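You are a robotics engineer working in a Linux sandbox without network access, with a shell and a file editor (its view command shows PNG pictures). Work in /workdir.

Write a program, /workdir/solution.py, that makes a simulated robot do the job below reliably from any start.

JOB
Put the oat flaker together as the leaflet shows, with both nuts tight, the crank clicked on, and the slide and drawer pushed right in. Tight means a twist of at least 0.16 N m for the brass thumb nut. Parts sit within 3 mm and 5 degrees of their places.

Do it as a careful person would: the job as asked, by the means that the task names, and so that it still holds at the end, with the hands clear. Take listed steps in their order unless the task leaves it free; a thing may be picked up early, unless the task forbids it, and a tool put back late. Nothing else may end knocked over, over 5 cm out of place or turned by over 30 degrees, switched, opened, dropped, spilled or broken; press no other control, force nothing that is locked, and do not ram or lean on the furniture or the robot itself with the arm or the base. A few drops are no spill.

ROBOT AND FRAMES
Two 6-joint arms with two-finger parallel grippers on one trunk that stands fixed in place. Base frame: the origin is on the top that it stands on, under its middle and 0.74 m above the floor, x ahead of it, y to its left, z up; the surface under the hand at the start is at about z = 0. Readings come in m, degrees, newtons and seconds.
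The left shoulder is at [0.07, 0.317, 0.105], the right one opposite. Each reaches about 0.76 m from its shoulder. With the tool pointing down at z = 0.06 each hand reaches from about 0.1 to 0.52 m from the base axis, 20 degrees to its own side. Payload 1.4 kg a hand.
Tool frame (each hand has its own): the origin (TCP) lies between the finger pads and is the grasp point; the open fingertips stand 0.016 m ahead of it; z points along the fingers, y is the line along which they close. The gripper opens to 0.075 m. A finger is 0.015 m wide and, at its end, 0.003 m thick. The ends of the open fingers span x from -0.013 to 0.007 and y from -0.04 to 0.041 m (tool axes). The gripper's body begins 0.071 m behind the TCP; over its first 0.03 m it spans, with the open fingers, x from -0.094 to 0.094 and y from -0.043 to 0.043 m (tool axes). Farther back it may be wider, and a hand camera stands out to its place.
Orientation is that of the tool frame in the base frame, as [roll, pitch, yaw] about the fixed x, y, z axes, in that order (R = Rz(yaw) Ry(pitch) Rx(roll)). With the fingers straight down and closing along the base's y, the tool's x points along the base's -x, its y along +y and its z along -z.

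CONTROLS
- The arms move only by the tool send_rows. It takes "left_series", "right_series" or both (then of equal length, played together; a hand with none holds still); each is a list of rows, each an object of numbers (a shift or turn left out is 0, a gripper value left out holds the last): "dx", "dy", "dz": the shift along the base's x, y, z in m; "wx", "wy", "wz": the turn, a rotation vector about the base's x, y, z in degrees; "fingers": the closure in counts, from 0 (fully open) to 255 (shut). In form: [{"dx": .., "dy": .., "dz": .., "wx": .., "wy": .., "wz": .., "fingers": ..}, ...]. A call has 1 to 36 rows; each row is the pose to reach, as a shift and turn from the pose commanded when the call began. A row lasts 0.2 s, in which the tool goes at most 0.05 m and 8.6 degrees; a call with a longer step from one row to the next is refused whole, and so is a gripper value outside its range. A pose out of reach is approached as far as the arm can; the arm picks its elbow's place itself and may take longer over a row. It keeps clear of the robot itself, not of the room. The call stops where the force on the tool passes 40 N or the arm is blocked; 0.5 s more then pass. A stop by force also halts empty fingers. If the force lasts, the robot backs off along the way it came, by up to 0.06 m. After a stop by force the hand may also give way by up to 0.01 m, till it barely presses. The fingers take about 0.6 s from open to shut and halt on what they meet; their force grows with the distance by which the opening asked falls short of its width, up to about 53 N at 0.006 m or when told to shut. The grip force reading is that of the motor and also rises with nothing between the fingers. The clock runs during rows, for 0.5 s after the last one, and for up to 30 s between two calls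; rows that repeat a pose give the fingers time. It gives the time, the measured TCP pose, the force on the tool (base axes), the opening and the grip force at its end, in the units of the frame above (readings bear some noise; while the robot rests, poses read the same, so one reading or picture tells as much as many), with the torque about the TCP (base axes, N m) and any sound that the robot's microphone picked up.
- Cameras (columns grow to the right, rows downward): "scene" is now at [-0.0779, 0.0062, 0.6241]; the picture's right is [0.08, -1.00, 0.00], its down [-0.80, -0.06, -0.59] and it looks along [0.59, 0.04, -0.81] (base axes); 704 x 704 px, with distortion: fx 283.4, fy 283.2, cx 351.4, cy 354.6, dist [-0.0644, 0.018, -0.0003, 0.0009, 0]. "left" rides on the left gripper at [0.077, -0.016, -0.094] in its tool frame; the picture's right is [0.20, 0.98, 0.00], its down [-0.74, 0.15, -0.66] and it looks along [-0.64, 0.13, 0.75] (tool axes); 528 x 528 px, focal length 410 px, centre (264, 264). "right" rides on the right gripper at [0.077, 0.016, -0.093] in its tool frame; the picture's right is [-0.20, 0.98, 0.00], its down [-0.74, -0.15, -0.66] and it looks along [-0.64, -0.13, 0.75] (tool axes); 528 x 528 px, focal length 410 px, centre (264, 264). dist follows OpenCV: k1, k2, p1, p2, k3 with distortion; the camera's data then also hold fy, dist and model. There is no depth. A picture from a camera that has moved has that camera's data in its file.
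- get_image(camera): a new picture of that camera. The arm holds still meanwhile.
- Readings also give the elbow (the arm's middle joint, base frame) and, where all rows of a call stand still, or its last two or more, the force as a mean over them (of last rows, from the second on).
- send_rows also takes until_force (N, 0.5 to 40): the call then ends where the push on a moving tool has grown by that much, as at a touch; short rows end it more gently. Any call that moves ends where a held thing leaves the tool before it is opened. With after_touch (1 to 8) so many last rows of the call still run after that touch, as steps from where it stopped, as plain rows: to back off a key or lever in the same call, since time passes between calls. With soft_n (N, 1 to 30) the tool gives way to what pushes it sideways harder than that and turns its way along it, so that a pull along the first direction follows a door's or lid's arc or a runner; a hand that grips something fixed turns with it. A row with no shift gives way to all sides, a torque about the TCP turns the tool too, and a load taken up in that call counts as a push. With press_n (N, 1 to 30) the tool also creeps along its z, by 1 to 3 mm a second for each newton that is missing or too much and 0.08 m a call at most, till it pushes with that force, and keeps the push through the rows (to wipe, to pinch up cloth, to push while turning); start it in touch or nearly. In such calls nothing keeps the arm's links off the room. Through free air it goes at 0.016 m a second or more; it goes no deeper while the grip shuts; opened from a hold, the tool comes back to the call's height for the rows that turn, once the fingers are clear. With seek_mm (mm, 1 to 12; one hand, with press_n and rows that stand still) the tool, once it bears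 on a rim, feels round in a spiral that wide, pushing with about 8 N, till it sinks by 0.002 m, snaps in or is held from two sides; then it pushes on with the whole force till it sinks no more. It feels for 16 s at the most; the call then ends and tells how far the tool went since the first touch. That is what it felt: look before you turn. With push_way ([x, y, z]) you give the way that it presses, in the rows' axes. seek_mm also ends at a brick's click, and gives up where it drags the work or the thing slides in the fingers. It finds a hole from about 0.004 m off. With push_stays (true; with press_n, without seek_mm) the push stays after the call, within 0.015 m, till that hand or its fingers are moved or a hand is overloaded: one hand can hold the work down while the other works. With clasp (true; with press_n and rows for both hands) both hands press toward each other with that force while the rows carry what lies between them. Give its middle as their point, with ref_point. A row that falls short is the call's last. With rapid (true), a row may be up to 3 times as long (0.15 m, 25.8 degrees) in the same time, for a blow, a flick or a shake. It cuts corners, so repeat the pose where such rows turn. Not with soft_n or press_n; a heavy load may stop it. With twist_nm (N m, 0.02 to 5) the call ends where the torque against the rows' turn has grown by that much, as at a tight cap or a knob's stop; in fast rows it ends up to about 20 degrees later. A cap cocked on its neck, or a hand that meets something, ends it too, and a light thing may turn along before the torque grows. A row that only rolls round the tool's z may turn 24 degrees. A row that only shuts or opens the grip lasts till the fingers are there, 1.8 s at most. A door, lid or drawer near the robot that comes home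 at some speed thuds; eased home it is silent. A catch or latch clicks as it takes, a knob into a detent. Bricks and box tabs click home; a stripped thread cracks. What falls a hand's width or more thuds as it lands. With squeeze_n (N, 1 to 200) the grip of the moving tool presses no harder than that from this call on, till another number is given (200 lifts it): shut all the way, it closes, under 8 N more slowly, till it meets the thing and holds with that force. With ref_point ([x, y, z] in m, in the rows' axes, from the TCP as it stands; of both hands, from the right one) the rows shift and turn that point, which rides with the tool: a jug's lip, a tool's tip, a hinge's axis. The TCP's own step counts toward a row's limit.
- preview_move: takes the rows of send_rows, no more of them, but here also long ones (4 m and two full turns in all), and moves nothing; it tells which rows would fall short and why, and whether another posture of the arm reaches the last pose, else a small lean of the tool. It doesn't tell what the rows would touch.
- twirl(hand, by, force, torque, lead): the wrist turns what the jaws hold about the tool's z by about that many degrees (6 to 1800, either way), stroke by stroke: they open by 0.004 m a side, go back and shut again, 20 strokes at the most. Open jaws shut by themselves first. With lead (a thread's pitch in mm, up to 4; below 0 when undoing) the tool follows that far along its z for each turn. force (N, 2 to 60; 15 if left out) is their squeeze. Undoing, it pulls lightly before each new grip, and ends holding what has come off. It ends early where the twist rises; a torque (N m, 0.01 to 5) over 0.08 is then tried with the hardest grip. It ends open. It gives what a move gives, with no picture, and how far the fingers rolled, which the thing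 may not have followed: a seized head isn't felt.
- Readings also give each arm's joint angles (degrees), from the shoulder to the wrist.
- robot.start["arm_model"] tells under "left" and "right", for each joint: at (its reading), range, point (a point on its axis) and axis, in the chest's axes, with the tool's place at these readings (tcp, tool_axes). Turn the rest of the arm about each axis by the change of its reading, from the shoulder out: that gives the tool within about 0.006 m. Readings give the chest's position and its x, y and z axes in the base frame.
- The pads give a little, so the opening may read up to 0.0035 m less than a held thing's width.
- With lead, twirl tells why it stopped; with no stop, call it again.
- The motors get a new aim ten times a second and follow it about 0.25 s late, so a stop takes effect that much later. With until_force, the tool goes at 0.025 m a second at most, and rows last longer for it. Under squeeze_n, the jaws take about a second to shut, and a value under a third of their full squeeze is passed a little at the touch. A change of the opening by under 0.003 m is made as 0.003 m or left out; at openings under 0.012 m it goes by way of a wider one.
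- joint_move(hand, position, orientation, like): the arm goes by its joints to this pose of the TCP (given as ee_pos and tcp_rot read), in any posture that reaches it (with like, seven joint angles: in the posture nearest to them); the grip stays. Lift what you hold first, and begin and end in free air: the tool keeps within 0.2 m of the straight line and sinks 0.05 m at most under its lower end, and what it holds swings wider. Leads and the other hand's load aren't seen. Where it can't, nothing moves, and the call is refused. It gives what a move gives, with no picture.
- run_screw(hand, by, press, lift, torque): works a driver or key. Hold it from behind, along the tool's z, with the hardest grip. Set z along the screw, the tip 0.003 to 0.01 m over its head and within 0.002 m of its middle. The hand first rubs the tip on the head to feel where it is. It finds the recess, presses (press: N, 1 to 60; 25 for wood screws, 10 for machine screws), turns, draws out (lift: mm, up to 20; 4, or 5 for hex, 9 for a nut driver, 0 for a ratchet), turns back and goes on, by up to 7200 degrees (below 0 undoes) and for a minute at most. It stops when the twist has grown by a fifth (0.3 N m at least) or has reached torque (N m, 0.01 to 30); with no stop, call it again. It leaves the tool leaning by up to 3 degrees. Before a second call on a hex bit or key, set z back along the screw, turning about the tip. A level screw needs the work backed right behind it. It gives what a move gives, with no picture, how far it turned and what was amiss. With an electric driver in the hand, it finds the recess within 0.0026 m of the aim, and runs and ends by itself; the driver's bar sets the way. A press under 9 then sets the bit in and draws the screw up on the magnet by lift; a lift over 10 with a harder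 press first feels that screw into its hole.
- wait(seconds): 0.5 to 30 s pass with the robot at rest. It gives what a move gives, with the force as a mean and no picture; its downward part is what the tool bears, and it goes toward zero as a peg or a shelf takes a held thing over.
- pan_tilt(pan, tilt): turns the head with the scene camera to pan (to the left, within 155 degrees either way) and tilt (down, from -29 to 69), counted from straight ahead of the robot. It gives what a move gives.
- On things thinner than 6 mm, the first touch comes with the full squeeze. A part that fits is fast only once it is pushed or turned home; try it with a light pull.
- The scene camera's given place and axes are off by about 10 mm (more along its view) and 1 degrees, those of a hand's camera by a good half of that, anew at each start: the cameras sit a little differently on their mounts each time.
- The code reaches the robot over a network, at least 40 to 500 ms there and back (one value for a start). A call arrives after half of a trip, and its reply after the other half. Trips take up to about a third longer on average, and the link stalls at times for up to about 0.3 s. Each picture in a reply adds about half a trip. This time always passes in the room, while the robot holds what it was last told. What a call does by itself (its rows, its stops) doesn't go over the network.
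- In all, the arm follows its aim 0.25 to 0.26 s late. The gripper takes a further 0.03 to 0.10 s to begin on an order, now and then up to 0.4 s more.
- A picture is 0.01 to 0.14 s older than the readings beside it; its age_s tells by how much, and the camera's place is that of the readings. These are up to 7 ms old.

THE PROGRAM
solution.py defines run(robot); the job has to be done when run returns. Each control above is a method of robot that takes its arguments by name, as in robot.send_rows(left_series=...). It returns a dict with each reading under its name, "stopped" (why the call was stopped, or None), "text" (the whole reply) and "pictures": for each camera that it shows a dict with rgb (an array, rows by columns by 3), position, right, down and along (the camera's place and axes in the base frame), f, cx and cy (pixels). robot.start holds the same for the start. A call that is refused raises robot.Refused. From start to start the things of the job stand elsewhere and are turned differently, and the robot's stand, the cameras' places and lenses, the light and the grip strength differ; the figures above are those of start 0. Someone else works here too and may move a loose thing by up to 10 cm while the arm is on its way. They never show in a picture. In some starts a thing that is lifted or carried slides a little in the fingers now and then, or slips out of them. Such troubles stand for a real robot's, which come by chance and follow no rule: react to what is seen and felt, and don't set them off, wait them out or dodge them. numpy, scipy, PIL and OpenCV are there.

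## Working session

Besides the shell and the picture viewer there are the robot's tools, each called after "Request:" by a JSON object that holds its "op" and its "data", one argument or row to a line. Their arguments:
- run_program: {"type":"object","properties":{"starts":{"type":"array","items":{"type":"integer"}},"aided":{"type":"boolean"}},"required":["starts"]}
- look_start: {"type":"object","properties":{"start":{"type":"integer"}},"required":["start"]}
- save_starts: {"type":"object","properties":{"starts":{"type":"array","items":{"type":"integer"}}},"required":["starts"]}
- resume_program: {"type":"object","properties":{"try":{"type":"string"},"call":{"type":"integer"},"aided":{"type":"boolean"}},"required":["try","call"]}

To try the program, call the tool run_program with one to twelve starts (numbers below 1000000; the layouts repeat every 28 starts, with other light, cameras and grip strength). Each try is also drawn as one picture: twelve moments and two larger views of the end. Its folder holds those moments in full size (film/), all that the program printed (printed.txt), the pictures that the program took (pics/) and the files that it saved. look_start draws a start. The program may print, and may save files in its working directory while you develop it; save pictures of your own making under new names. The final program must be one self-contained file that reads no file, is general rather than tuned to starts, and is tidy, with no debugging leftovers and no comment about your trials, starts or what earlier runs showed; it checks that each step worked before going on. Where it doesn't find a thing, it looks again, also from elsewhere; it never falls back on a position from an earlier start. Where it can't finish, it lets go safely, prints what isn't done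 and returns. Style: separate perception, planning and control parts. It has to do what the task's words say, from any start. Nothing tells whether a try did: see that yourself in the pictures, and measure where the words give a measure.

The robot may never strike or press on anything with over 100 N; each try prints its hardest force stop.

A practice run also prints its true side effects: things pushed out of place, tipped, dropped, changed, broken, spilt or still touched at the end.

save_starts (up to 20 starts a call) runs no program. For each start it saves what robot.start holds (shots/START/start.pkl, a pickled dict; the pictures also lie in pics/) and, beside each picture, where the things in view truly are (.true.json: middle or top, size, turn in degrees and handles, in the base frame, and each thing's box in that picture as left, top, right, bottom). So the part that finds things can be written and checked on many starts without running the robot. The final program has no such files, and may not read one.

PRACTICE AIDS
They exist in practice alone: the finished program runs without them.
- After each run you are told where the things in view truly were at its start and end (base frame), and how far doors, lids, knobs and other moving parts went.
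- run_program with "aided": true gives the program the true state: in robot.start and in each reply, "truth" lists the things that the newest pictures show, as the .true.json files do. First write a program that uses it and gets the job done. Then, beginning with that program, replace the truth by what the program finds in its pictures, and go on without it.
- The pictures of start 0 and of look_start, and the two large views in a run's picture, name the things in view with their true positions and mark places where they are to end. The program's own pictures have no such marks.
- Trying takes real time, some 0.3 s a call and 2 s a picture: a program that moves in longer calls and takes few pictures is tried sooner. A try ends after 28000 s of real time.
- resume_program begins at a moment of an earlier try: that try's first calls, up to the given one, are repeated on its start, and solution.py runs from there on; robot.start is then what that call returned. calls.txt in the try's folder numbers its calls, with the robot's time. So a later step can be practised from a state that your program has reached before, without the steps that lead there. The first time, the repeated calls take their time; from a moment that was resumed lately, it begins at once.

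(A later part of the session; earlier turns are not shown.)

```bash
cd /workdir; cat src/a_geometry.py src/b_shapes.py src/c_parts.py src/d_kinematics.py
```

```text
import collections
import functools
import itertools

import cv2
import numpy as np
from scipy import ndimage
from scipy.optimize import least_squares
from scipy.sparse.csgraph import dijkstra
from scipy.spatial import ConvexHull, cKDTree
from scipy.spatial.transform import Rotation

# =====================================================================================
# Geometry.  Poses are 4x4 matrices, lengths are metres and angles are degrees.
# =====================================================================================

MM = 0.001
X, Y, Z = np.eye(3)


def pose(position=(0, 0, 0), rotation=None):
    T = np.eye(4)
    T[:3, 3] = position
    if rotation is not None:
        T[:3, :3] = rotation
    return T


def shift(x=0.0, y=0.0, z=0.0):
    return pose((x, y, z))


def turn(axis, degrees):
    return pose(rotation=cv2.Rodrigues(np.asarray(axis, float) * np.radians(degrees))[0])


def flat_pose(x, y, yaw, z=0.0):
    return shift(x, y, z) @ turn(Z, yaw)


def inverse(T):
    return pose(-T[:3, :3].T @ T[:3, 3], T[:3, :3].T)


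def apply(T, points):
    return np.asarray(points, float) @ T[:3, :3].T + T[:3, 3]


def yaw_of(T):
    return np.degrees(np.arctan2(T[1, 0], T[0, 0]))


def wrap(angle, period=360.0):
    return (angle + period / 2) % period - period / 2


def norm(v):
    return float(np.linalg.norm(v))


def unit(v):
    return np.asarray(v, float) / max(norm(v), 1e-12)


def rotation_vector(R):
    return np.degrees(Rotation.from_matrix(R[:3, :3]).as_rotvec())


def difference(A, B):
    """Shift and rotation vector that take pose A to pose B, in the axes they are given in."""
    return np.r_[B[:3, 3] - A[:3, 3], rotation_vector(B[:3, :3] @ A[:3, :3].T)]


def displaced(T, step):
    """Pose T after a shift and a turn about its own origin, as given by difference()."""
    return pose(T[:3, 3] + step[:3], turn(step[3:], 1.0)[:3, :3] @ T[:3, :3])


def lifted(T, height):
    return shift(z=height) @ T


def between(A, B, step=0.01, step_angle=3.0):
    """Poses on the straight way from A to B, without A."""
    d = difference(A, B)
    n = max(1, int(np.ceil(max(norm(d[:3]) / step, norm(d[3:]) / step_angle))))
    return [displaced(A, d * i / n) for i in range(1, n + 1)]


FINGERS_DOWN = turn(Y, 180)
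# =====================================================================================
# Shapes: unions of convex solids, with the points on their edges that a camera can see
# =====================================================================================


class Solid:
    """Convex hull of points given in millimetres.  Shallow creases count only as outlines."""

    def __init__(self, points, weight=1.0):
        self.points = np.array(points, float) * MM
        self.weight = weight
        hull = ConvexHull(self.points)
        self.planes = hull.equations[np.unique(np.round(hull.equations, 7), axis=0, return_index=True)[1]]
        self.edges = []
        for i, (corners, neighbours) in enumerate(zip(hull.simplices, hull.neighbors)):
            for k, j in enumerate(neighbours):
                normals = hull.equations[[i, j], :3]
                if i < j and normals[0] @ normals[1] < 0.99999:
                    self.edges.append((*self.points[np.delete(corners, k)], *normals))


def block(xs, ys, zs, weight=1.0):
    return Solid(list(itertools.product(xs, ys, zs)), weight)


def ring(axis, middle, radius, level, sides=28):
    """Corners of a circle around a line along the given axis (0, 1 or 2)."""
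    angles = np.arange(sides) * 2 * np.pi / sides
    flat = np.array(middle) + radius * np.stack([np.cos(angles), np.sin(angles)], 1)
    return np.insert(flat, axis, level, axis=1)


def lathed(axis, middle, profile, weight=1.0, sides=28):
    """Solid of revolution; the profile lists (place along the axis, radius)."""
    return Solid(np.vstack([ring(axis, middle, radius, level, sides) for level, radius in profile]), weight)


def rod(axis, middle, radius, ends, weight=1.0, sides=28):
    return lathed(axis, middle, [(end, radius) for end in ends], weight, sides)


class Shape:
    """Solids, plus lines drawn on them, sampled into edge points."""

    def __init__(self, solids, lines=(), spacing=0.002, clear=False):
        self.solids, self.clear = solids, clear
        corners = np.vstack([s.points for s in solids])
        self.low, self.high = corners.min(0), corners.max(0)
        self.middle = (self.low + self.high) / 2
        self.radius = np.linalg.norm(corners - self.middle, axis=1).max()
        self.planes = np.vstack([s.planes for s in solids])
        self.first_plane = np.cumsum([0] + [len(s.planes) for s in solids[:-1]])
        self.boxes = np.array([(s.points.min(0), s.points.max(0)) for s in solids])
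        self.corners = corners
        edges = [(*edge, s.weight) for s in solids for edge in s.edges if s.weight > 0]
        for line in lines:
            line = np.array(line, float) * MM
            edges += [(a, b, 0 * X, 0 * X, 1.0) for a, b in zip(line, line[1:])]
        rows = []
        for a, b, n1, n2, weight in edges:
            n = max(1, int(round(norm(b - a) / spacing)))
            share = weight * min(1.0, norm(b - a) / n / spacing)
            rows += [np.r_[a + (b - a) * (i + 0.5) / n, unit(b - a), n1, n2, share] for i in range(n)]
        rows = np.array(rows).reshape(-1, 13)
        rows = rows[self._on_crease(rows[:, :3], rows[:, 3:6], rows[:, 6:9], rows[:, 9:12])]
        self.points, self.tangents, self.weights = rows[:, :3], rows[:, 3:6], rows[:, 12]
        self.normals = rows[:, 6:12].reshape(-1, 2, 3)
        self.smooth = (self.normals[:, 0] * self.normals[:, 1]).sum(1) > 0.92

    def depth(self, points):
        """Roughly how far outside the shape the points are; negative inside."""
        heights = points @ self.planes[:, :3].T + self.planes[:, 3]
        return np.maximum.reduceat(heights, self.first_plane, axis=1).min(1)

    def distance(self, points):
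        """Like depth, but close to the true distance off edges and corners too."""
        heights = np.maximum.reduceat(points @ self.planes[:, :3].T + self.planes[:, 3], self.first_plane, axis=1)
        beyond = np.maximum(np.maximum(self.boxes[:, 0] - points[:, None], points[:, None] - self.boxes[:, 1]), 0)
        return np.where(heights > 0, np.maximum(heights, np.sqrt((beyond * beyond).sum(2))), heights).min(1)

    def spheres(self):
        """Rows of x, y, z, radius that stand for the shape when it is carried."""
        points = np.vstack([self.corners, self.points])
        cells = np.round(points / np.clip(self.radius / 5, 0.008, 0.018))
        points = points[np.unique(cells, axis=0, return_index=True)[1]]
        return np.c_[points, np.zeros(len(points))]

    def _on_crease(self, points, tangents, n1, n2):
        """Drops the edge points that are buried, or that lie on a flat joint of two solids."""
        if len(points) == 0:
            return np.zeros(0, bool)
        across = np.cross(tangents, n1)
        angles = (np.arange(24) + 0.37) * np.pi / 12
        filled = sum(self.depth(points + 5e-5 * (np.cos(a) * n1 + np.sin(a) * across)) < 0 for a in angles)
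        shallow = (n1 * n2).sum(1) > 0.92
        return (filled < 24) & ((filled != 12) | shallow) | (np.abs(n1).sum(1) == 0)

    def hides(self, eye, points, grow=0.0):
        """Which of the points are behind the shape as seen from the eye, both in its own frame."""
        rays = points - eye
        length = np.linalg.norm(rays, axis=1)
        to_middle = self.middle - eye
        along = rays @ to_middle / length
        near = (to_middle @ to_middle - along ** 2 < (self.radius + grow) ** 2) & (length > along - self.radius)
        hidden = np.zeros(len(points), bool)
        if near.any():
            height = self.planes[:, :3] @ eye + self.planes[:, 3] - grow + 4e-5
            slope = (rays[near] / length[near, None]) @ self.planes[:, :3].T
            reach = -height / np.where(np.abs(slope) < 1e-9, 1e-9, slope)
            enter = np.maximum.reduceat(np.where(slope <= -1e-9, reach, 0), self.first_plane, axis=1)
            leave = np.minimum.reduceat(np.where(slope > -1e-9, reach, 9), self.first_plane, axis=1)
            hidden[near] = ((enter < leave) & (enter < length[near, None] - 3e-4)).any(1)
        return hidden

    def seen_from(self, eye):
        """Indices of the edge points that the shape itself leaves visible from the eye."""
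        facing = np.einsum("nkj,nj->nk", self.normals, eye - self.points) > 0
        drawn = ~self.normals.any(axis=(1, 2))
        index = np.flatnonzero(np.where(self.smooth, facing[:, 0] != facing[:, 1], facing.any(1) | drawn))
        return index[~self.hides(eye, self.points[index])]


def merged(members):
    """One shape out of pairs of a shape and its pose."""
    return Shape([Solid(apply(T, solid.points) / MM, solid.weight) for shape, T in members for solid in shape.solids],
                 spacing=0.003)
# =====================================================================================
# The things, in millimetres.  Each is drawn as it sits in the flaker: x to the back, y to the left.
# =====================================================================================

BOTH = (1, -1)
CHEEK_TOP, STUD_TOP, STUD_Y, SLOT_X, GROOVE_X = 130.5, 157.6, 51.3, 15.55, 38.15
SLOT_FLOOR, GROOVE_FLOOR, BASE_TOP, CHEEK_IN, CHEEK_OUT, CHEEK_END = 107.9, 78.8, 17.8, 39.35, 63.15, 50.0
HOPPER_TOP, MOUTH = 106.0, (19.8, 24.6)


def circle(axis, middle, radius, level):
    corners = ring(axis, middle, radius, level)
    return np.vstack([corners, corners[:1]])


def knob(axis, middle, radius, start, end):
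    edge = np.sign(end - start)
    return lathed(axis, middle, [(start, radius - 3), (start + edge, radius - 1), (start + 3 * edge, radius),
                                 (end - 3 * edge, radius), (end - edge, radius - 1), (end, radius - 3)], 0.3, 20)


def frame_shape():
    solids = [block((-75.3, 59.6), (-75.3, 75.3), (1.5, BASE_TOP)),
              block((41.8, CHEEK_END), (-CHEEK_IN, CHEEK_IN), (BASE_TOP, 76.1)), block((-3, 23), (-101, 101), (0, 7), 0)]
    for side in BOTH:
        ys, upper = (CHEEK_IN * side, CHEEK_OUT * side), (GROOVE_FLOOR, CHEEK_TOP)
        solids += [block((-CHEEK_END, CHEEK_END), ys, (BASE_TOP, GROOVE_FLOOR)),
                   block((-24.1, 24.1), ys, (GROOVE_FLOOR, SLOT_FLOOR)), block((-7, 7), ys, (SLOT_FLOOR, CHEEK_TOP)),
                   rod(2, (0, side * STUD_Y), 2.8, (CHEEK_TOP, STUD_TOP), 0.7, 18)]
        for end in BOTH:
            solids += [block((24.1 * end, 35.8 * end), ys, upper), block((40.5 * end, CHEEK_END * end), ys, upper),
                       block((35.8 * end, 40.5 * end), (44.3 * side, CHEEK_OUT * side), upper)]
    return Shape(solids, spacing=0.0025)


def bush_shape():
    solids = [block((-4.7, 4.7), (-15.4, 15.4), (0.3, 5.6), 0.6)]
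    for side in BOTH:
        solids.append(block((4.7 * side, 8 * side), (-15.4, 15.4), (0.3, 21.4)))
        solids += [block((8 * side, 10.85 * side), (13 * end, 15.4 * end), (0.3, 21.4)) for end in BOTH]
    return Shape(solids, spacing=0.001)


def roller_shape(right_end, *collar):
    drum = lathed(1, (0, 0), [(-34, 14), (-33, 15), (33, 15), (34, 14)], 0.6)
    return Shape([drum, rod(1, (0, 0), 4, (-right_end, 80), sides=18), *collar], spacing=0.0015)


def clamp_shape():
    feet = [block((end * SLOT_X - 3.3, end * SLOT_X + 3.3), (-8.1, 8.1), (-7.5, 0)) for end in BOTH]
    return Shape([block((-31, 31), (-12, 12), (0, 17)), *feet], [circle(2, (0, 0), 3.5, 17)], 0.001)


def crank_shape():
    grip = lathed(1, (0, -75), [(-20, 7.5), (-23, 9.6), (-72, 9.6), (-75, 7.5)], 0.7, 20)
    arm = Solid(np.vstack([ring(1, (0, z), 6.7, y, 16) for z in (0, -75) for y in (-19.7, -13.7)]))
    return Shape([rod(1, (0, 0), 10, (-19.7, 0)), arm, grip], spacing=0.0012)


def hopper_shape():
    solids = [block((31.8 * end, 35.2 * end), (-36, 36), (-6, 0), 0.5) for end in BOTH]
    sections = ((42.1, 37.7, 39.9), (31.9, 20.8, 39.9), (60.2, 60.2, 92.8), (54.3, 54.3, 92.8))
    for side in BOTH:
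        wall = (54.3 * side, 60.2 * side)
        solids += [block(wall, (-60.2, 60.2), (92.8, HOPPER_TOP)), block((-54.3, 54.3), wall, (92.8, HOPPER_TOP)),
                   block((31.9 * side, 42.1 * side), (-37.7, 37.7), (0, 39.9)),
                   block((-31.9, 31.9), (20.8 * side, 37.7 * side), (0, 39.9)),
                   Solid([(x * side, y * end, z) for x, y, z in sections for end in BOTH]),
                   Solid([(x * end, y * side, z) for x, y, z in sections for end in BOTH])]
    return Shape(solids, [[(-42.1, 26.5 * side, z) for side, z in zip((1, -1, -1, 1, 1), np.take(MOUTH, (0, 0, 1, 1, 0)))]])


def slide_shape():
    return Shape([block((0, 78.2), (-25.5, 25.5), (0, 3.4)), block((-15.5, 0), (-14.45, 14.45), (0, 17.2))], spacing=0.0012)


def drawer_shape():
    solids = [block((0, 90.2), (-38.2, 38.2), (0, 3.5)), block((-7.85, 0), (-45.9, 45.9), (0, 56.5))]
    solids += [block((0, 90.2), (38.2 * side, 33.5 * side), (3.5, 51.2)) for side in BOTH]
    solids += [block(xs, (-33.5, 33.5), (3.5, 51.2)) for xs in ((0, 3.7), (85.5, 90.2))]
    return Shape(solids + [rod(0, (0, 29.8), 5.5, (-7.85, -18.7), 0.5, 18), knob(0, (0, 29.8), 11, -18.7, -30.1)])


def lid_shape():
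    return Shape([block((-61.2, 61.2), (-61.2, 61.2), (0, 7.8)), block((-53.2, 53.2), (-53.2, 53.2), (-6, 0), 0.3),
                  rod(2, (0, 0), 6.1, (7.8, 25.5), 0.5, 18), knob(2, (0, 0), 12.9, 25.5, 32.7)])


def rest_shape():
    bars = [block((-47, 47), (side * 46, side * 58), (0, 24), 0.5) for side in BOTH]
    return Shape(bars + [block((-12, 12), (-46, 46), (0, 4.2), 0.3)])


def leaflet_shape():
    board = [(x + thickness, y, z) for x, z in ((0, 0), (137, 264)) for y in (-211, 211) for thickness in (0, 2)]
    return Shape([Solid(board), block((2, 190), (-211, 211), (0, 3), 0)], spacing=0.006)


FRAME, BUSH, CLAMP, CRANK = frame_shape(), bush_shape(), clamp_shape(), crank_shape()
HOPPER, SLIDE, DRAWER, LID, REST = hopper_shape(), slide_shape(), drawer_shape(), lid_shape(), rest_shape()
SHORT_ROLLER = roller_shape(80)
LONG_ROLLER = roller_shape(92, rod(1, (0, 0), 8, (-80, -72), 1.5))
LEAFLET, BOWL = leaflet_shape(), Shape([lathed(2, (0, 0), [(0, 35), (35, 72), (74, 95)])], spacing=0.004)
GUARD = Shape([block((-1.9, 1.9), (-43.5, 43.5), (0, 60))], spacing=0.0015, clear=True)
GUARD_BLOCK = Shape([block((-38, 38), (-30, 30), (0, 17.7))])
NUT = Shape([rod(2, (0, 0), 11.9, (0, 16))], [circle(2, (0, 0), 4.1, z) for z in (0, 16)], 0.001)

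FINGER_OUTLINE = np.array([(-57.9, 2.86, -43.8), (-16.65, 0.05, 1.85), (-4.2, 0.05, 15.6), (6.1, 0.05, 15.65),
                           (6.85, 2.7, 16), (7, 7.55, -11.6), (7.1, 22.9, -48.8)])


@functools.lru_cache(maxsize=None)
def hand_shape(opening_mm):
    """The fingers and the gripper's body in the tool frame; they only hide other things."""
    knee = [(-28, 1, -11.6), (-28, 7.5, -11.6), (7, 0.5, -11.6), FINGER_OUTLINE[5]]
    blade = [*FINGER_OUTLINE[1:5], (-4.2, 2.7, 15.6), *knee]
    root = [(7.2, 30, -68), (7.2, 2.5, -68), (-85, 3, -68), (-85, 26, -68), *knee]
    solids = [Solid((np.array(points) + [0, opening_mm / 2, 0]) * [1, side, 1], 0)
              for points in (blade, root) for side in BOTH]
    return Shape(solids + [block((-97, 8), (-48, 48), (-92, -66), 0), rod(2, (-44, 0), 32, (-92, -180), 0, 8)])


def outline_shape(opening_mm):
    """The outline of the fingers as the hand's own camera sees it."""
    lines = [(FINGER_OUTLINE + [0, opening_mm / 2, 0]) * [1, side, 1] for side in BOTH]
    return Shape([block((-94, 8), (-48, 48), (-110, -100), 0)], lines, 0.001)


FINGER_SECTIONS = [(14.2, -5.4, 3), (11, -8.4, 3.3), (7, -12, 4), (2, -16.5, 5), (-4, -22, 6), (-12, -29, 8),
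                   (-22, -38, 12), (-34, -49, 17), (-48, -62, 23), (-60, -97, 25)]
BODY_SPHERES = [(x, y, -82, 20) for x in (-80, -45, -10) for y in (-26, 0, 26)] + [
    (-44, 0, -112, 34), (-44, 0, -150, 38), (10, 0, -112, 14), (35, 0, -110, 14), (60, 0, -108, 14)]


@functools.lru_cache(maxsize=None)
def hand_spheres(opening_mm, camera_y_mm):
    """Rows of x, y, z, radius that cover the hand, in the tool frame."""
    rows = BODY_SPHERES + [(87, camera_y_mm, -105, 20)]
    for z, far, thickness in FINGER_SECTIONS:
        radius = thickness / 2
        for x in np.linspace(far + radius, 7 - radius, int((7 - far - thickness) / max(4, 1.6 * radius)) + 2):
            rows += [(x, side * (opening_mm / 2 + radius), z, radius) for side in BOTH]
    return np.array(rows) * MM
# =====================================================================================
# Kinematics
# =====================================================================================


class Kinematics:
    """Closed-form model of one arm.  Joint rows are [base, shoulder, elbow, pitch, yaw, roll], as read.

    Its errors are the joints' offsets (6), the mount's and the tool's displacement (6 each) and the
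    sag of three joints.  Without errors it is the model that the robot itself uses.
    """

    SHOULDER = np.array([0.02, 0.105])
    UPPER, FORE, FORE_BEND, WRIST = 0.264, float(np.hypot(0.245, 0.06)), 13.761, 0.074
    TCP_FROM_WRIST = np.array([0.044, 0.0, 0.1663])
    USUAL_ERRORS = np.r_[0, 0.2, 0.2, 0.7, 0, 0, np.zeros(4), -0.5, 0, -0.0004, 0, -0.0004, np.zeros(3), 1, 1, 1]
    ERROR_SPREADS = np.r_[1.5, 0.6, 0.8, 1.3, 1.5, 1.8, [0.002] * 3, 0.4, 0.6, 0.01, [0.0012] * 3, [0.2] * 3, [0.3] * 3]

    def __init__(self, description, errors=np.zeros(21)):
        self.description, self.errors = description, errors
        self.mount = displaced(shift(*description["point"][0][:2]), errors[6:12])
        self.tool = shift(*self.TCP_FROM_WRIST) @ displaced(np.eye(4), errors[12:18])
        limits = np.array(description["range"], float)[[0, 1, 3, 4, 5, 6]]
        limits[[0, 5]] *= np.sign(description["axis"][0][2])
        self.low, self.high = limits.min(1), limits.max(1)
        self.low[4], self.high[4] = 15, 165

    def _misreading(self, q):
        a = np.radians(q)
        lean = a[:, 1:4].sum(1)
        slant = np.cos(lean) * np.cos(a[:, 4])
        sag = np.zeros_like(q)
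        sag[:, 1] = self.errors[18] * (0.37 * np.sin(a[:, 1]) + 0.27 * np.sin(a[:, 1] + a[:, 2] - 0.24))
        sag[:, 3] = self.errors[19] * 0.64 * np.sin(lean)
        sag[:, 4] = -self.errors[20] * (0.25 * slant + 0.12 * np.tanh(10 * slant))
        return self.errors[:6] + sag

    def solve(self, poses):
        """Joint angles for tool poses, and how many degrees each solution is within the limits."""
        T = inverse(self.mount) @ np.asarray(poses).reshape(-1, 4, 4) @ inverse(self.tool)
        tx, tz, wrist = T[:, :3, 0], T[:, :3, 2], T[:, :3, 3]
        azimuth = np.arctan2(wrist[:, 1], wrist[:, 0])
        out = np.stack([np.cos(azimuth), np.sin(azimuth), 0 * azimuth], 1)
        lean = np.arctan2((tz * out).sum(1), tz[:, 2]) % (2 * np.pi)
        r = np.hypot(wrist[:, 0], wrist[:, 1]) - self.WRIST * np.sin(lean) - self.SHOULDER[0]
        h = wrist[:, 2] - self.WRIST * np.cos(lean) - self.SHOULDER[1]
        cosine = (r * r + h * h - self.UPPER ** 2 - self.FORE ** 2) / (2 * self.UPPER * self.FORE)
        bend = np.arccos(np.clip(cosine, -1, 1))
        shoulder = np.arctan2(r, h) - np.arctan2(self.FORE * np.sin(bend), self.UPPER + self.FORE * np.cos(bend))
        hinge = out * np.cos(lean)[:, None] - Z * np.sin(lean)[:, None]
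        yaw = np.arccos(np.clip((tz * np.cross(Z, out)).sum(1), -1, 1))
        roll = np.arctan2((np.cross(hinge, tx) * tz).sum(1), (hinge * tx).sum(1))
        true = np.degrees(np.stack([azimuth, shoulder, bend, lean - shoulder - bend, yaw, roll], 1))
        true += [0, 0, self.FORE_BEND, -self.FORE_BEND, 0, 0]
        q = true - self._misreading(true - self.errors[:6])
        margin = np.minimum(q - self.low, self.high - q).min(1)
        return q, np.minimum(margin, (0.965 - cosine) * 100)

    def chain(self, joints):
        """Tool poses, and the shoulder, elbow, pitch joint and wrist points, for rows of joints."""
        q = np.asarray(joints, float).reshape(-1, 6)
        a = np.radians(q + self._misreading(q))
        out = np.stack([np.cos(a[:, 0]), np.sin(a[:, 0]), 0 * a[:, 0]], 1)

        def link(angle):
            return out * np.sin(angle)[:, None] + Z * np.cos(angle)[:, None]

        lean = a[:, 1:4].sum(1)
        shoulder = out * self.SHOULDER[0] + Z * self.SHOULDER[1]
        elbow = shoulder + self.UPPER * link(a[:, 1])
        pitch = elbow + self.FORE * link(a[:, 1] + a[:, 2] - np.radians(self.FORE_BEND))
        wrist = pitch + self.WRIST * link(lean)
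        tz = link(lean) * np.sin(a[:, 4:5]) + np.cross(Z, out) * np.cos(a[:, 4:5])
        hinge = link(lean + np.pi / 2)
        tx = hinge * np.cos(a[:, 5:6]) + np.cross(tz, hinge) * np.sin(a[:, 5:6])
        T = np.tile(np.eye(4), (len(a), 1, 1))
        T[:, :3] = np.stack([tx, np.cross(tz, tx), tz, wrist], 2)
        return self.mount @ T @ self.tool, apply(self.mount, np.stack([shoulder, elbow, pitch, wrist], 1))

    def tool_pose(self, joints):
        return self.chain(joints)[0][0]
```

```bash
cd /workdir; cat src/e_world.py src/g_perception.py
```

```text
# =====================================================================================
# The world: the kinds of part, the ways to hold them, and where everything is believed to be
# =====================================================================================

FINGERTIP = 0.016


def pinches(centre, closing, width, depths, cost=0.0, along=None, leans=range(-180, 180, 10)):
    """Grasps that close along one axis, with the fingertips reaching so many mm past the centre.

    Gives rows of (tool pose in the part's frame, width, cost), one for each lean about the closing
    axis, counted from the direction given as along.
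    """
    closing = unit(closing)
    if along is None:
        along = -Z if abs(closing[2]) < 0.5 else X
    rows = []
    for lean, depth, side in itertools.product(leans, depths, BOTH):
        z = turn(closing, lean)[:3, :3] @ along
        rotation = np.stack([np.cross(side * closing, z), side * closing, z], 1)
        position = np.array(centre) * MM + z * (depth * MM - FINGERTIP)
        rows.append((pose(position, rotation), width * MM, cost + 0.5 * (depths[0] - depth)))
    return rows


def turns(axis, step, period=360):
    return [turn(axis, angle) for angle in np.arange(0, period, step)]


def fingers_fit(shape, grasp, width):
    spheres = hand_spheres(int(width / MM) + 5, 0)
    return (shape.distance(apply(grasp, spheres[:, :3])) > spheres[:, 3]).all()


class Kind:
    """A sort of thing.

    lying lists the turns in which it can rest on the table, the usual one first; alike lists the turns
    that leave it looking the same; the tint is its redness and yellowness against the table's.
    What is set out facing the robot is turned from it by the angle named facing at the most.
    """

    def __init__(self, name, shape, count=1, tint=None, lying=(np.eye(4),), alike=(np.eye(4),), grasps=(), facing=180):
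        self.name, self.shape, self.count, self.tint = name, shape, count, tint
        self.alike, self.facing = list(alike), facing
        self.lying = [lifted(T, -apply(T, shape.corners)[:, 2].min()) for T in lying]
        grasps = [row for row in grasps if fingers_fit(shape, *row[:2])]
        self.grasps, self.widths, self.costs = (np.array([row[k] for row in grasps]) for k in range(3))

    def yaws(self, place, step, most=180):
        """The turns about the upright that make a difference to a thing that lies so."""
        up = place[2, :3]
        yaws = np.arange(0, 360 / sum(up @ T[:3, :3] @ up > 0.99 for T in self.alike), step)
        return yaws[np.abs(wrap(yaws)) <= most]

    def at(self, spot, yaw, lying):
        """The pose in which its middle is over a spot on the table."""
        place = turn(Z, yaw) @ lying
        return shift(*(spot - apply(place, self.shape.middle))[:2]) @ place


def roller_grasps():
    return [row for spin in turns(Y, 15) for y in (-12, 0, 12) for row in
            pinches((0, y, 0), spin[:3, 0], 30, [5], abs(y) / 6, -spin[:3, 2], range(-40, 41, 20))]


def round_grasps(height, width, depths):
    return [row for spin in turns(Z, 15, 180) for row in
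            pinches((0, 0, height), spin[:3, 0], width, depths, leans=range(-60, 61, 10))]


def hopper_grasps():
    return [row for side in turns(Z, 90) for row in
            pinches(side[:3, :3] @ [57.25, 0, 100], side[:3, 0], 5.9, [5.5], leans=range(-60, 61, 10))]


def drawer_grasps():
    leans = range(-60, 61, 10)
    sides = [row for side in BOTH for x, cost in ((20, 0), (45, 1)) for row in
             pinches((x, 35.85 * side, 40), Y, 4.7, [8], cost, leans=leans)]
    ends = [row for x, width in ((-2.1, 11.5), (87.85, 4.7)) for row in pinches((x, 0, 46), X, width, [8, 4], 1, leans=leans)]
    return sides + ends


def crank_grasps():
    return [row for side in BOTH for z in (-22, -30) for row in
            pinches((0, -16.7, z), Y, 6, [4], (z < -25) * 1.5, side * X, range(-50, 51, 10))]


HALF_TURNS = turns(Z, 180)
WEIGHTS = {"bush": 0.4, "short roller": 2.8, "long roller": 2.9, "guard": 0.2, "clamp": 0.5, "nut": 0.5, "crank": 0.8,
           "hopper": 1.5, "slide": 0.6, "drawer": 0.8, "lid": 0.6}
KINDS = {kind.name: kind for kind in (
    Kind("leaflet", LEAFLET, tint=(0.21, -0.02), facing=30), Kind("frame", FRAME, tint=(0.48, 0.22), facing=60),
    Kind("hopper", HOPPER, tint=(0.56, 0.24), grasps=hopper_grasps()),
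    Kind("bowl", BOWL, tint=(0.2, -0.06), alike=turns(Z, 15)),
    Kind("drawer", DRAWER, tint=(0.54, 0.2), grasps=drawer_grasps()),
    Kind("lid", LID, tint=(0.54, 0.09), alike=turns(Z, 90), grasps=round_grasps(29, 25.8, [8])),
    Kind("roller rest", REST, tint=(0.25, -0.03), facing=80), Kind("guard block", GUARD_BLOCK, tint=(0.24, -0.02), alike=HALF_TURNS),
    Kind("long roller", LONG_ROLLER, alike=turns(Y, 15), grasps=roller_grasps()),
    Kind("short roller", SHORT_ROLLER, alike=[flip @ spin for flip in HALF_TURNS for spin in turns(Y, 15)],
         grasps=roller_grasps()),
    Kind("guard", GUARD, 2, alike=HALF_TURNS, grasps=pinches((0, 0, 50), X, 3.8, [7, 4], leans=range(-60, 61, 10))),
    Kind("slide", SLIDE, tint=(0.21, -0.05), grasps=pinches((-8.5, 0, 10), Y, 28.8, [4], leans=range(-60, 61, 10))),
    Kind("clamp", CLAMP, 2, (0.22, -0.11), alike=HALF_TURNS, grasps=pinches((0, 0, 10), Y, 24, [5, 3])),
    Kind("crank", CRANK, tint=(0.42, -0.02), lying=[turn(Y, -90), turn(Y, 90)], grasps=crank_grasps(), facing=60),
    Kind("nut", NUT, 2, (0.75, 0.56), alike=turns(Z, 15), grasps=round_grasps(9, 23.8, [4])),
    Kind("bush", BUSH, 4, (1.04, 0.35), alike=HALF_TURNS,
         grasps=pinches((0, 0, 10), Y, 30.8, [5.5, 3.5]) + pinches((0, 0, 13), X, 19, [4], 4),
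         lying=[np.eye(4), turn(X, 180), turn(Y, 90), turn(X, 90)]))}
STANDS = {"roller rest": (("long roller", shift(-0.0313, 0, 0.024)), ("short roller", shift(0.0313, 0, 0.024))),
          "guard block": (("guard", shift(-0.024, 0, 0.005)), ("guard", shift(0.024, 0, 0.005)))}


class Thing:
    """One thing in the room.  While an arm holds it, its pose follows from that arm's."""

    def __init__(self, kind, place):
        self.kind, self.shape = kind, kind.shape
        self.place, self.fitted = place, False
        self.holder = self.grip = self.grasped = None

    @property
    def pose(self):
        return self.place if self.holder is None else self.holder.pose @ self.grip

    @property
    def middle(self):
        return apply(self.pose, self.shape.middle)

    @property
    def top(self):
        return apply(self.pose, self.shape.corners)[:, 2].max()


def obstacle(place, xs, ys, zs):
    return Thing(Kind("obstacle", Shape([block(xs, ys, zs, 0)])), place)


class World:
    """The frame, the other things and the two arms."""

    def __init__(self, arms):
        self.arms, self.frame, self.table, self.last_seen = arms, None, None, {}
        self.things = [obstacle(np.eye(4), (-50, 50), (-50, 50), (0, 50)),
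                       obstacle(np.eye(4), (-110, 25), (-25, 25), (0, 700))]
        self.things += [obstacle(arm.nominal.mount, (-38, 38), (-102, 102), (0, 2)) for arm in arms]

    def add(self, name, place):
        self.things.append(Thing(KINDS[name], place))
        return self.things[-1]

    def lose(self, thing):
        """Strikes a thing off that is not where it was thought to be."""
        self.last_seen[thing.kind.name] = thing.middle
        self.things.remove(thing)

    def named(self, name):
        return [thing for thing in self.things if thing.kind.name == name]

    def loose(self, name):
        return [thing for thing in self.named(name) if not thing.fitted]

    def landmarks(self):
        """The large things whose places are known for certain."""
        return [self.frame] + [thing for thing in self.named("hopper") if thing.fitted]

    def other(self, arm):
        return self.arms[1] if arm is self.arms[0] else self.arms[0]

    def load(self, arm):
        return next((thing for thing in self.things if thing.holder is arm), None)
# =====================================================================================
# Perception: where the things and the hands are
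# =====================================================================================

HAND_SPREADS = np.array([0.002, 0.002, 0.002, 0.4, 0.4, 0.4])
ON_TABLE = np.array([0.01, 0.01, 0.0001, 0.05, 0.05, 10])
AS_GRASPED = np.array([0.0005, 0.0001, 0.0005, 0.12, 0.15, 0.12])
IN_HAND = np.array([0.004, 0.0005, 0.004, 0.7, 6, 0.7])
ANYHOW = np.array([0.004, 0.004, 0.004, 5, 5, 5])


def hiding_shapes(world, picture, thing):
    """The other things, in the camera's frame, that may stand in front of a thing."""
    back = inverse(picture.pose)
    target = apply(back, thing.middle)
    found = []
    for other in world.things:
        middle = apply(back, other.middle)
        along = np.clip(middle @ target / (target @ target), 0, 1)
        if other is not thing and not other.shape.clear and other.kind.name != "obstacle" \
                and norm(middle - along * target) < other.shape.radius + along * thing.shape.radius:
            found.append((other.shape, back @ other.pose, 0.0))
    return found


class Adjustment:
    """Fits things, and the hands that carry them and the cameras, to pictures taken at rest.

    free maps each thing that may be out of place to its spreads: in the base's axes, or in the tool's
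    if it is held.  The anchors are taken as they are.
    """

    def __init__(self, world, pictures, free, anchors=(), hands=HAND_SPREADS, reaches=(16, 6, 4, 3, 2, 2)):
        self.free, self.things = list(free), list(free) + list(anchors)
        carriers = [picture.arm for picture in pictures] + [thing.holder for thing in free]
        self.arms = [arm for arm in world.arms if arm in carriers]
        self.tools = {arm: displaced(arm.pose, -arm.correction) for arm in self.arms}
        self.before = {thing: (thing.grip if thing.holder else thing.place, thing.middle) for thing in free}
        pairs = [(picture, thing, hiding_shapes(world, picture, thing)) for thing in self.things for picture in pictures]

        def layout(x):
            self._unpack(x)
            eyes = {p: inverse(self.hands[p.arm] @ p.arm.camera if p.arm else p.pose) for p in pictures}
            return [(p, thing.shape, eyes[p] @ self.poses.get(thing, thing.place), others) for p, thing, others in pairs]

        start = np.concatenate([arm.correction for arm in self.arms] + [np.zeros(6 * len(free))])
        self.fit = Fit(layout, np.concatenate([hands] * len(self.arms) + list(free.values())), start, reaches)
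        counts = np.reshape(self.fit.counts, (len(self.things), -1))
        supports = np.reshape(self.fit.supports, counts.shape)
        self.count = dict(zip(self.things, counts.sum(1)))
        self.support = dict(zip(self.things, (supports * counts).sum(1) / np.maximum(counts.sum(1), 1e-6)))

    def _unpack(self, x):
        steps = x.reshape(-1, 6)
        self.corrections = dict(zip(self.arms, steps))
        self.hands = {arm: displaced(self.tools[arm], step) for arm, step in self.corrections.items()}
        self.poses, self.grips = {}, {}
        for thing, step in zip(self.free, steps[len(self.arms):]):
            T, middle = self.before[thing]
            if thing.holder:
                self.grips[thing] = displaced(np.eye(4), step) @ T
                self.poses[thing] = self.hands[thing.holder] @ self.grips[thing]
            else:
                self.poses[thing] = displaced(pose(middle), step) @ pose(-middle) @ T

    def accept(self):
        for arm, step in self.corrections.items():
            arm.correction = step.copy()
        for thing in self.free:
            if thing.holder:
                thing.grip = self.grips[thing]
            else:
                thing.place = self.poses[thing]
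        return self


def spun(thing, yaw, offset=(0, 0, 0)):
    """A thing's pose after a turn about the upright through its middle, and a shift."""
    return pose(thing.middle + offset) @ turn(Z, yaw) @ pose(-thing.middle) @ thing.place


def table_guesses(world, picture, thing, yaws, reach, keep=4):
    """Poses on the table, within the reach of where a thing is believed to lie, that suit the picture."""
    eye, back, height = picture.pose[:3, 3], inverse(picture.pose), thing.middle[2]
    distance = norm(thing.middle - eye)
    away = unit((thing.middle - eye) * [1, 1, 0])
    step = 4 * distance ** 2 / (picture.f * thing.shape.radius)
    steps = np.arange(-(reach // step), reach // step + 1) * step
    guesses = [back @ spun(thing, yaw, away * d) for yaw in yaws for d in steps]
    window = min(reach * picture.f / distance + 8, 150)
    found = []
    for _, T in slide_search(picture, thing.shape, guesses, window, 5, hiding_shapes(world, picture, thing), 4 * keep):
        T = picture.pose @ T
        ray = apply(T, thing.shape.middle) - eye
        spot = eye + ray * (height - eye[2]) / min(ray[2], -1e-3)
        place = spun(thing, yaw_of(T @ inverse(thing.place)), spot - thing.middle)
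        if all(norm(difference(place, other) * [1, 1, 1, 0, 0, 0.0004]) > 0.003 for other in found):
            found.append(place)
    return found[:keep]


def find_on_table(world, picture, thing, yaws, reach):
    """The best fit of a thing on the table, near where it is believed to lie."""
    believed, best = thing.place, None
    for place in table_guesses(world, picture, thing, yaws, reach):
        thing.place = place
        trial = Adjustment(world, [picture], {thing: ON_TABLE}, reaches=(12, 9, 6, 4, 3, 2, 2))
        if best is None or trial.support[thing] > best.support[thing]:
            best = trial
    thing.place = believed
    return best


def find_again(world, picture, thing):
    """The best fit of a thing on the table whose pose is known to within some millimetres."""
    fits = [Adjustment(world, [picture], {thing: ON_TABLE}, reaches=(24, 10, 5, 3, 2, 2)),
            find_on_table(world, picture, thing, (-5, 0, 5), 0.01)]
    return max(filter(None, fits), key=lambda fit: fit.support[thing])


def find_in_hand(world, pictures, thing, anchors=()):
    """Fits a held thing, which stays as it was grasped unless the pictures clearly show otherwise."""
    thing.grip = thing.grasped
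    best = Adjustment(world, pictures, {thing: AS_GRASPED}, anchors)
    slipped = Adjustment(world, pictures, {thing: IN_HAND}, anchors, reaches=(24, 12, 8, 6, 4, 3, 2, 2))
    if slipped.support[thing] > best.support[thing] + 0.1:
        best, thing.grasped = slipped, slipped.grips[thing]
    best.accept()
    return best


def find_in_seat(world, picture, thing, seat):
    """The best fit of a part that was let go somewhere on the way into its seat."""
    trials = []
    for short in np.arange(0, seat.depth + 0.002, 0.004)[:8]:
        thing.place = seat.out_by(short)
        trials.append(Adjustment(world, [picture], {thing: ANYHOW / 4}, [world.frame], reaches=(10, 6, 4, 3, 2, 2)))
    return max(trials, key=lambda trial: trial.support[thing])


def slot_darkness(world, picture, hopper, end):
    """How much darker than the wall above and below it is where the slot would be at one end; None if hidden."""
    points = np.array([(42.2 * end, y, np.mean(MOUTH) + dz) for dz in np.arange(-9, 10) for y in range(-20, 21, 4)]) * MM
    T = inverse(picture.pose) @ hopper.pose
    seen = apply(T, points)
    pixels = picture.project(seen)
    shown = picture.inside(pixels) & (-end * T[:3, 0] @ unit(seen[0]) > 0.3)
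    for shape, place, grow in picture.blockers + hiding_shapes(world, picture, hopper) + [(hopper.shape, T, 0.0)]:
        shown &= ~shape.hides(inverse(place)[:3, 3], apply(inverse(place), seen), grow)
    columns = shown.reshape(19, -1).all(0)
    if columns.sum() < 4:
        return None
    profile = np.median(picture.sample(pixels).mean(2).reshape(19, -1)[:, columns], axis=1)
    return 1 - profile[6:13].min() / min(profile[:3].mean(), profile[-3:].mean())


def find_anyhow(picture, shape, T, spreads, window, count=60):
    """The best fit of a shape that is about at T in the camera's frame: its support and its pose."""
    random = np.random.default_rng(0)
    guesses = [nudged(T, random.normal(0, spreads) * (k > 0), shape.middle) for k in range(count)]
    best = (0.0, T)
    for _, guess in slide_search(picture, shape, guesses, window, 6, keep=4):
        fit = Fit(lambda x: [(picture, shape, nudged(guess, x, shape.middle), ())], spreads, reaches=(8, 6, 4, 3, 2, 2))
        best = max(best, (fit.supports[0], fit.items[0][2]), key=lambda pair: pair[0])
        if best[0] > 0.7:
            break
    return best


def camera_on_hand(arm, picture):
    """Where the camera sits on the hand, found from the outline of the fingers; and how well that fits."""
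    picture.blockers = []
    outline, T = outline_shape(arm.opening / MM), inverse(arm.nominal_camera)
    spreads = np.array([0.004, 0.004, 0.008, 0.5, 0.5, 0.5])
    guesses = [pose(step) @ T for step in np.random.default_rng(0).normal(0, 1.3 * spreads[:3], (300, 3))]
    fits = [Fit(lambda x: [(picture, outline, displaced(np.eye(4), x) @ T, ())], spreads,
                np.r_[(guess @ inverse(T))[:3, 3], 0, 0, 0], (12, 8, 5, 3, 2))
            for _, guess in slide_search(picture, outline, guesses, 8, 6)]
    best = max(fits, key=lambda fit: fit.supports[0])
    return best.supports[0], inverse(best.items[0][2])


class Calibration:
    """Finds the frame's place and the errors of both arms from sightings of the frame."""

    NOISE = np.array([0.0005] * 3 + [0.12] * 3)
    FRAME_SPREADS = np.array([0.03, 0.03, 3.0])

    def __init__(self, world):
        self.world, self.first_guess = world, world.frame.place
        self.sightings = {arm: [] for arm in world.arms}
        self.x = np.zeros(3 + 2 * len(Kinematics.ERROR_SPREADS))

    def add(self, arm, frame_in_camera):
        self.sightings[arm].append((arm.joints, inverse(arm.camera @ frame_in_camera)))
        self.x = least_squares(self._misfit, self.x, loss="soft_l1", f_scale=2.0, max_nfev=8).x
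        self.world.frame.place, models = self._models(self.x)
        for each, model in zip(self.world.arms, models):
            each.kin = model

    def _models(self, x):
        dx, dy, yaw = x[:3] * self.FRAME_SPREADS
        errors = Kinematics.USUAL_ERRORS + x[3:].reshape(2, -1) * Kinematics.ERROR_SPREADS
        return (shift(dx, dy) @ self.first_guess @ turn(Z, yaw),
                [Kinematics(arm.nominal.description, e) for arm, e in zip(self.world.arms, errors)])

    def _misfit(self, x):
        frame, models = self._models(x)
        rows = [x]
        for arm, model in zip(self.world.arms, models):
            if self.sightings[arm]:
                joints, tools = map(np.array, zip(*self.sightings[arm]))
                expected, seen = model.chain(joints)[0], frame @ tools
                turned = Rotation.from_matrix(seen[:, :3, :3] @ expected[:, :3, :3].transpose(0, 2, 1))
                miss = np.c_[seen[:, :3, 3] - expected[:, :3, 3], turned.as_rotvec(degrees=True)]
                rows.append((miss / self.NOISE).ravel())
        return np.concatenate(rows)


class Cameras:
    """Takes the pictures, and tells each one where it was taken from and which hands are in the way."""

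    def __init__(self, robot, world):
        self.robot, self.world = robot, world
        self.head_error = np.eye(4)

    def of_head(self, pan=0):
        self.robot.pan_tilt(pan=pan, tilt=54)
        picture = Picture(self.robot.get_image(camera="scene")["pictures"]["scene"])
        picture.pose = picture.pose @ self.head_error
        return self._with_hands(picture)

    def align_head(self, picture):
        """Learns from the frame how the head's camera sits, and puts right what was placed by its picture."""
        frame, spreads = self.world.frame, np.array([0.002, 0.002, 0.004, 0.25, 0.25, 0.25])
        believed = inverse(picture.pose) @ frame.place
        support, seen = find_anyhow(picture, FRAME, believed, 2 * spreads, 25, 10)
        if support < 0.5:
            return
        fit = Fit(lambda x: [(picture, FRAME, displaced(np.eye(4), x) @ believed, ())], spreads,
                  difference(np.eye(4), seen @ inverse(believed)))
        self.head_error = inverse(displaced(np.eye(4), fit.x))
        back, picture.pose = inverse(picture.pose), picture.pose @ self.head_error
        for thing in self.world.things:
            if thing.kind.name in KINDS and thing is not frame:
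                spot = picture.on_table(picture.project(apply(back, thing.middle)), thing.middle[2])
                thing.place = spun(thing, yaw_of(picture.pose @ back), spot - thing.middle)

    def of_hand(self, arm):
        picture = Picture(self.robot.get_image(camera=arm.side)["pictures"][arm.side])
        arm.read_pose = picture.pose @ inverse(arm.nominal_camera)
        picture.arm, picture.pose = arm, arm.pose @ arm.camera
        return self._with_hands(picture)

    def _with_hands(self, picture):
        picture.blockers = [(hand_shape(int(round(arm.opening / MM))), inverse(picture.pose) @ arm.pose,
                             0.001 if arm is picture.arm else 0.002) for arm in self.world.arms]
        return picture
```

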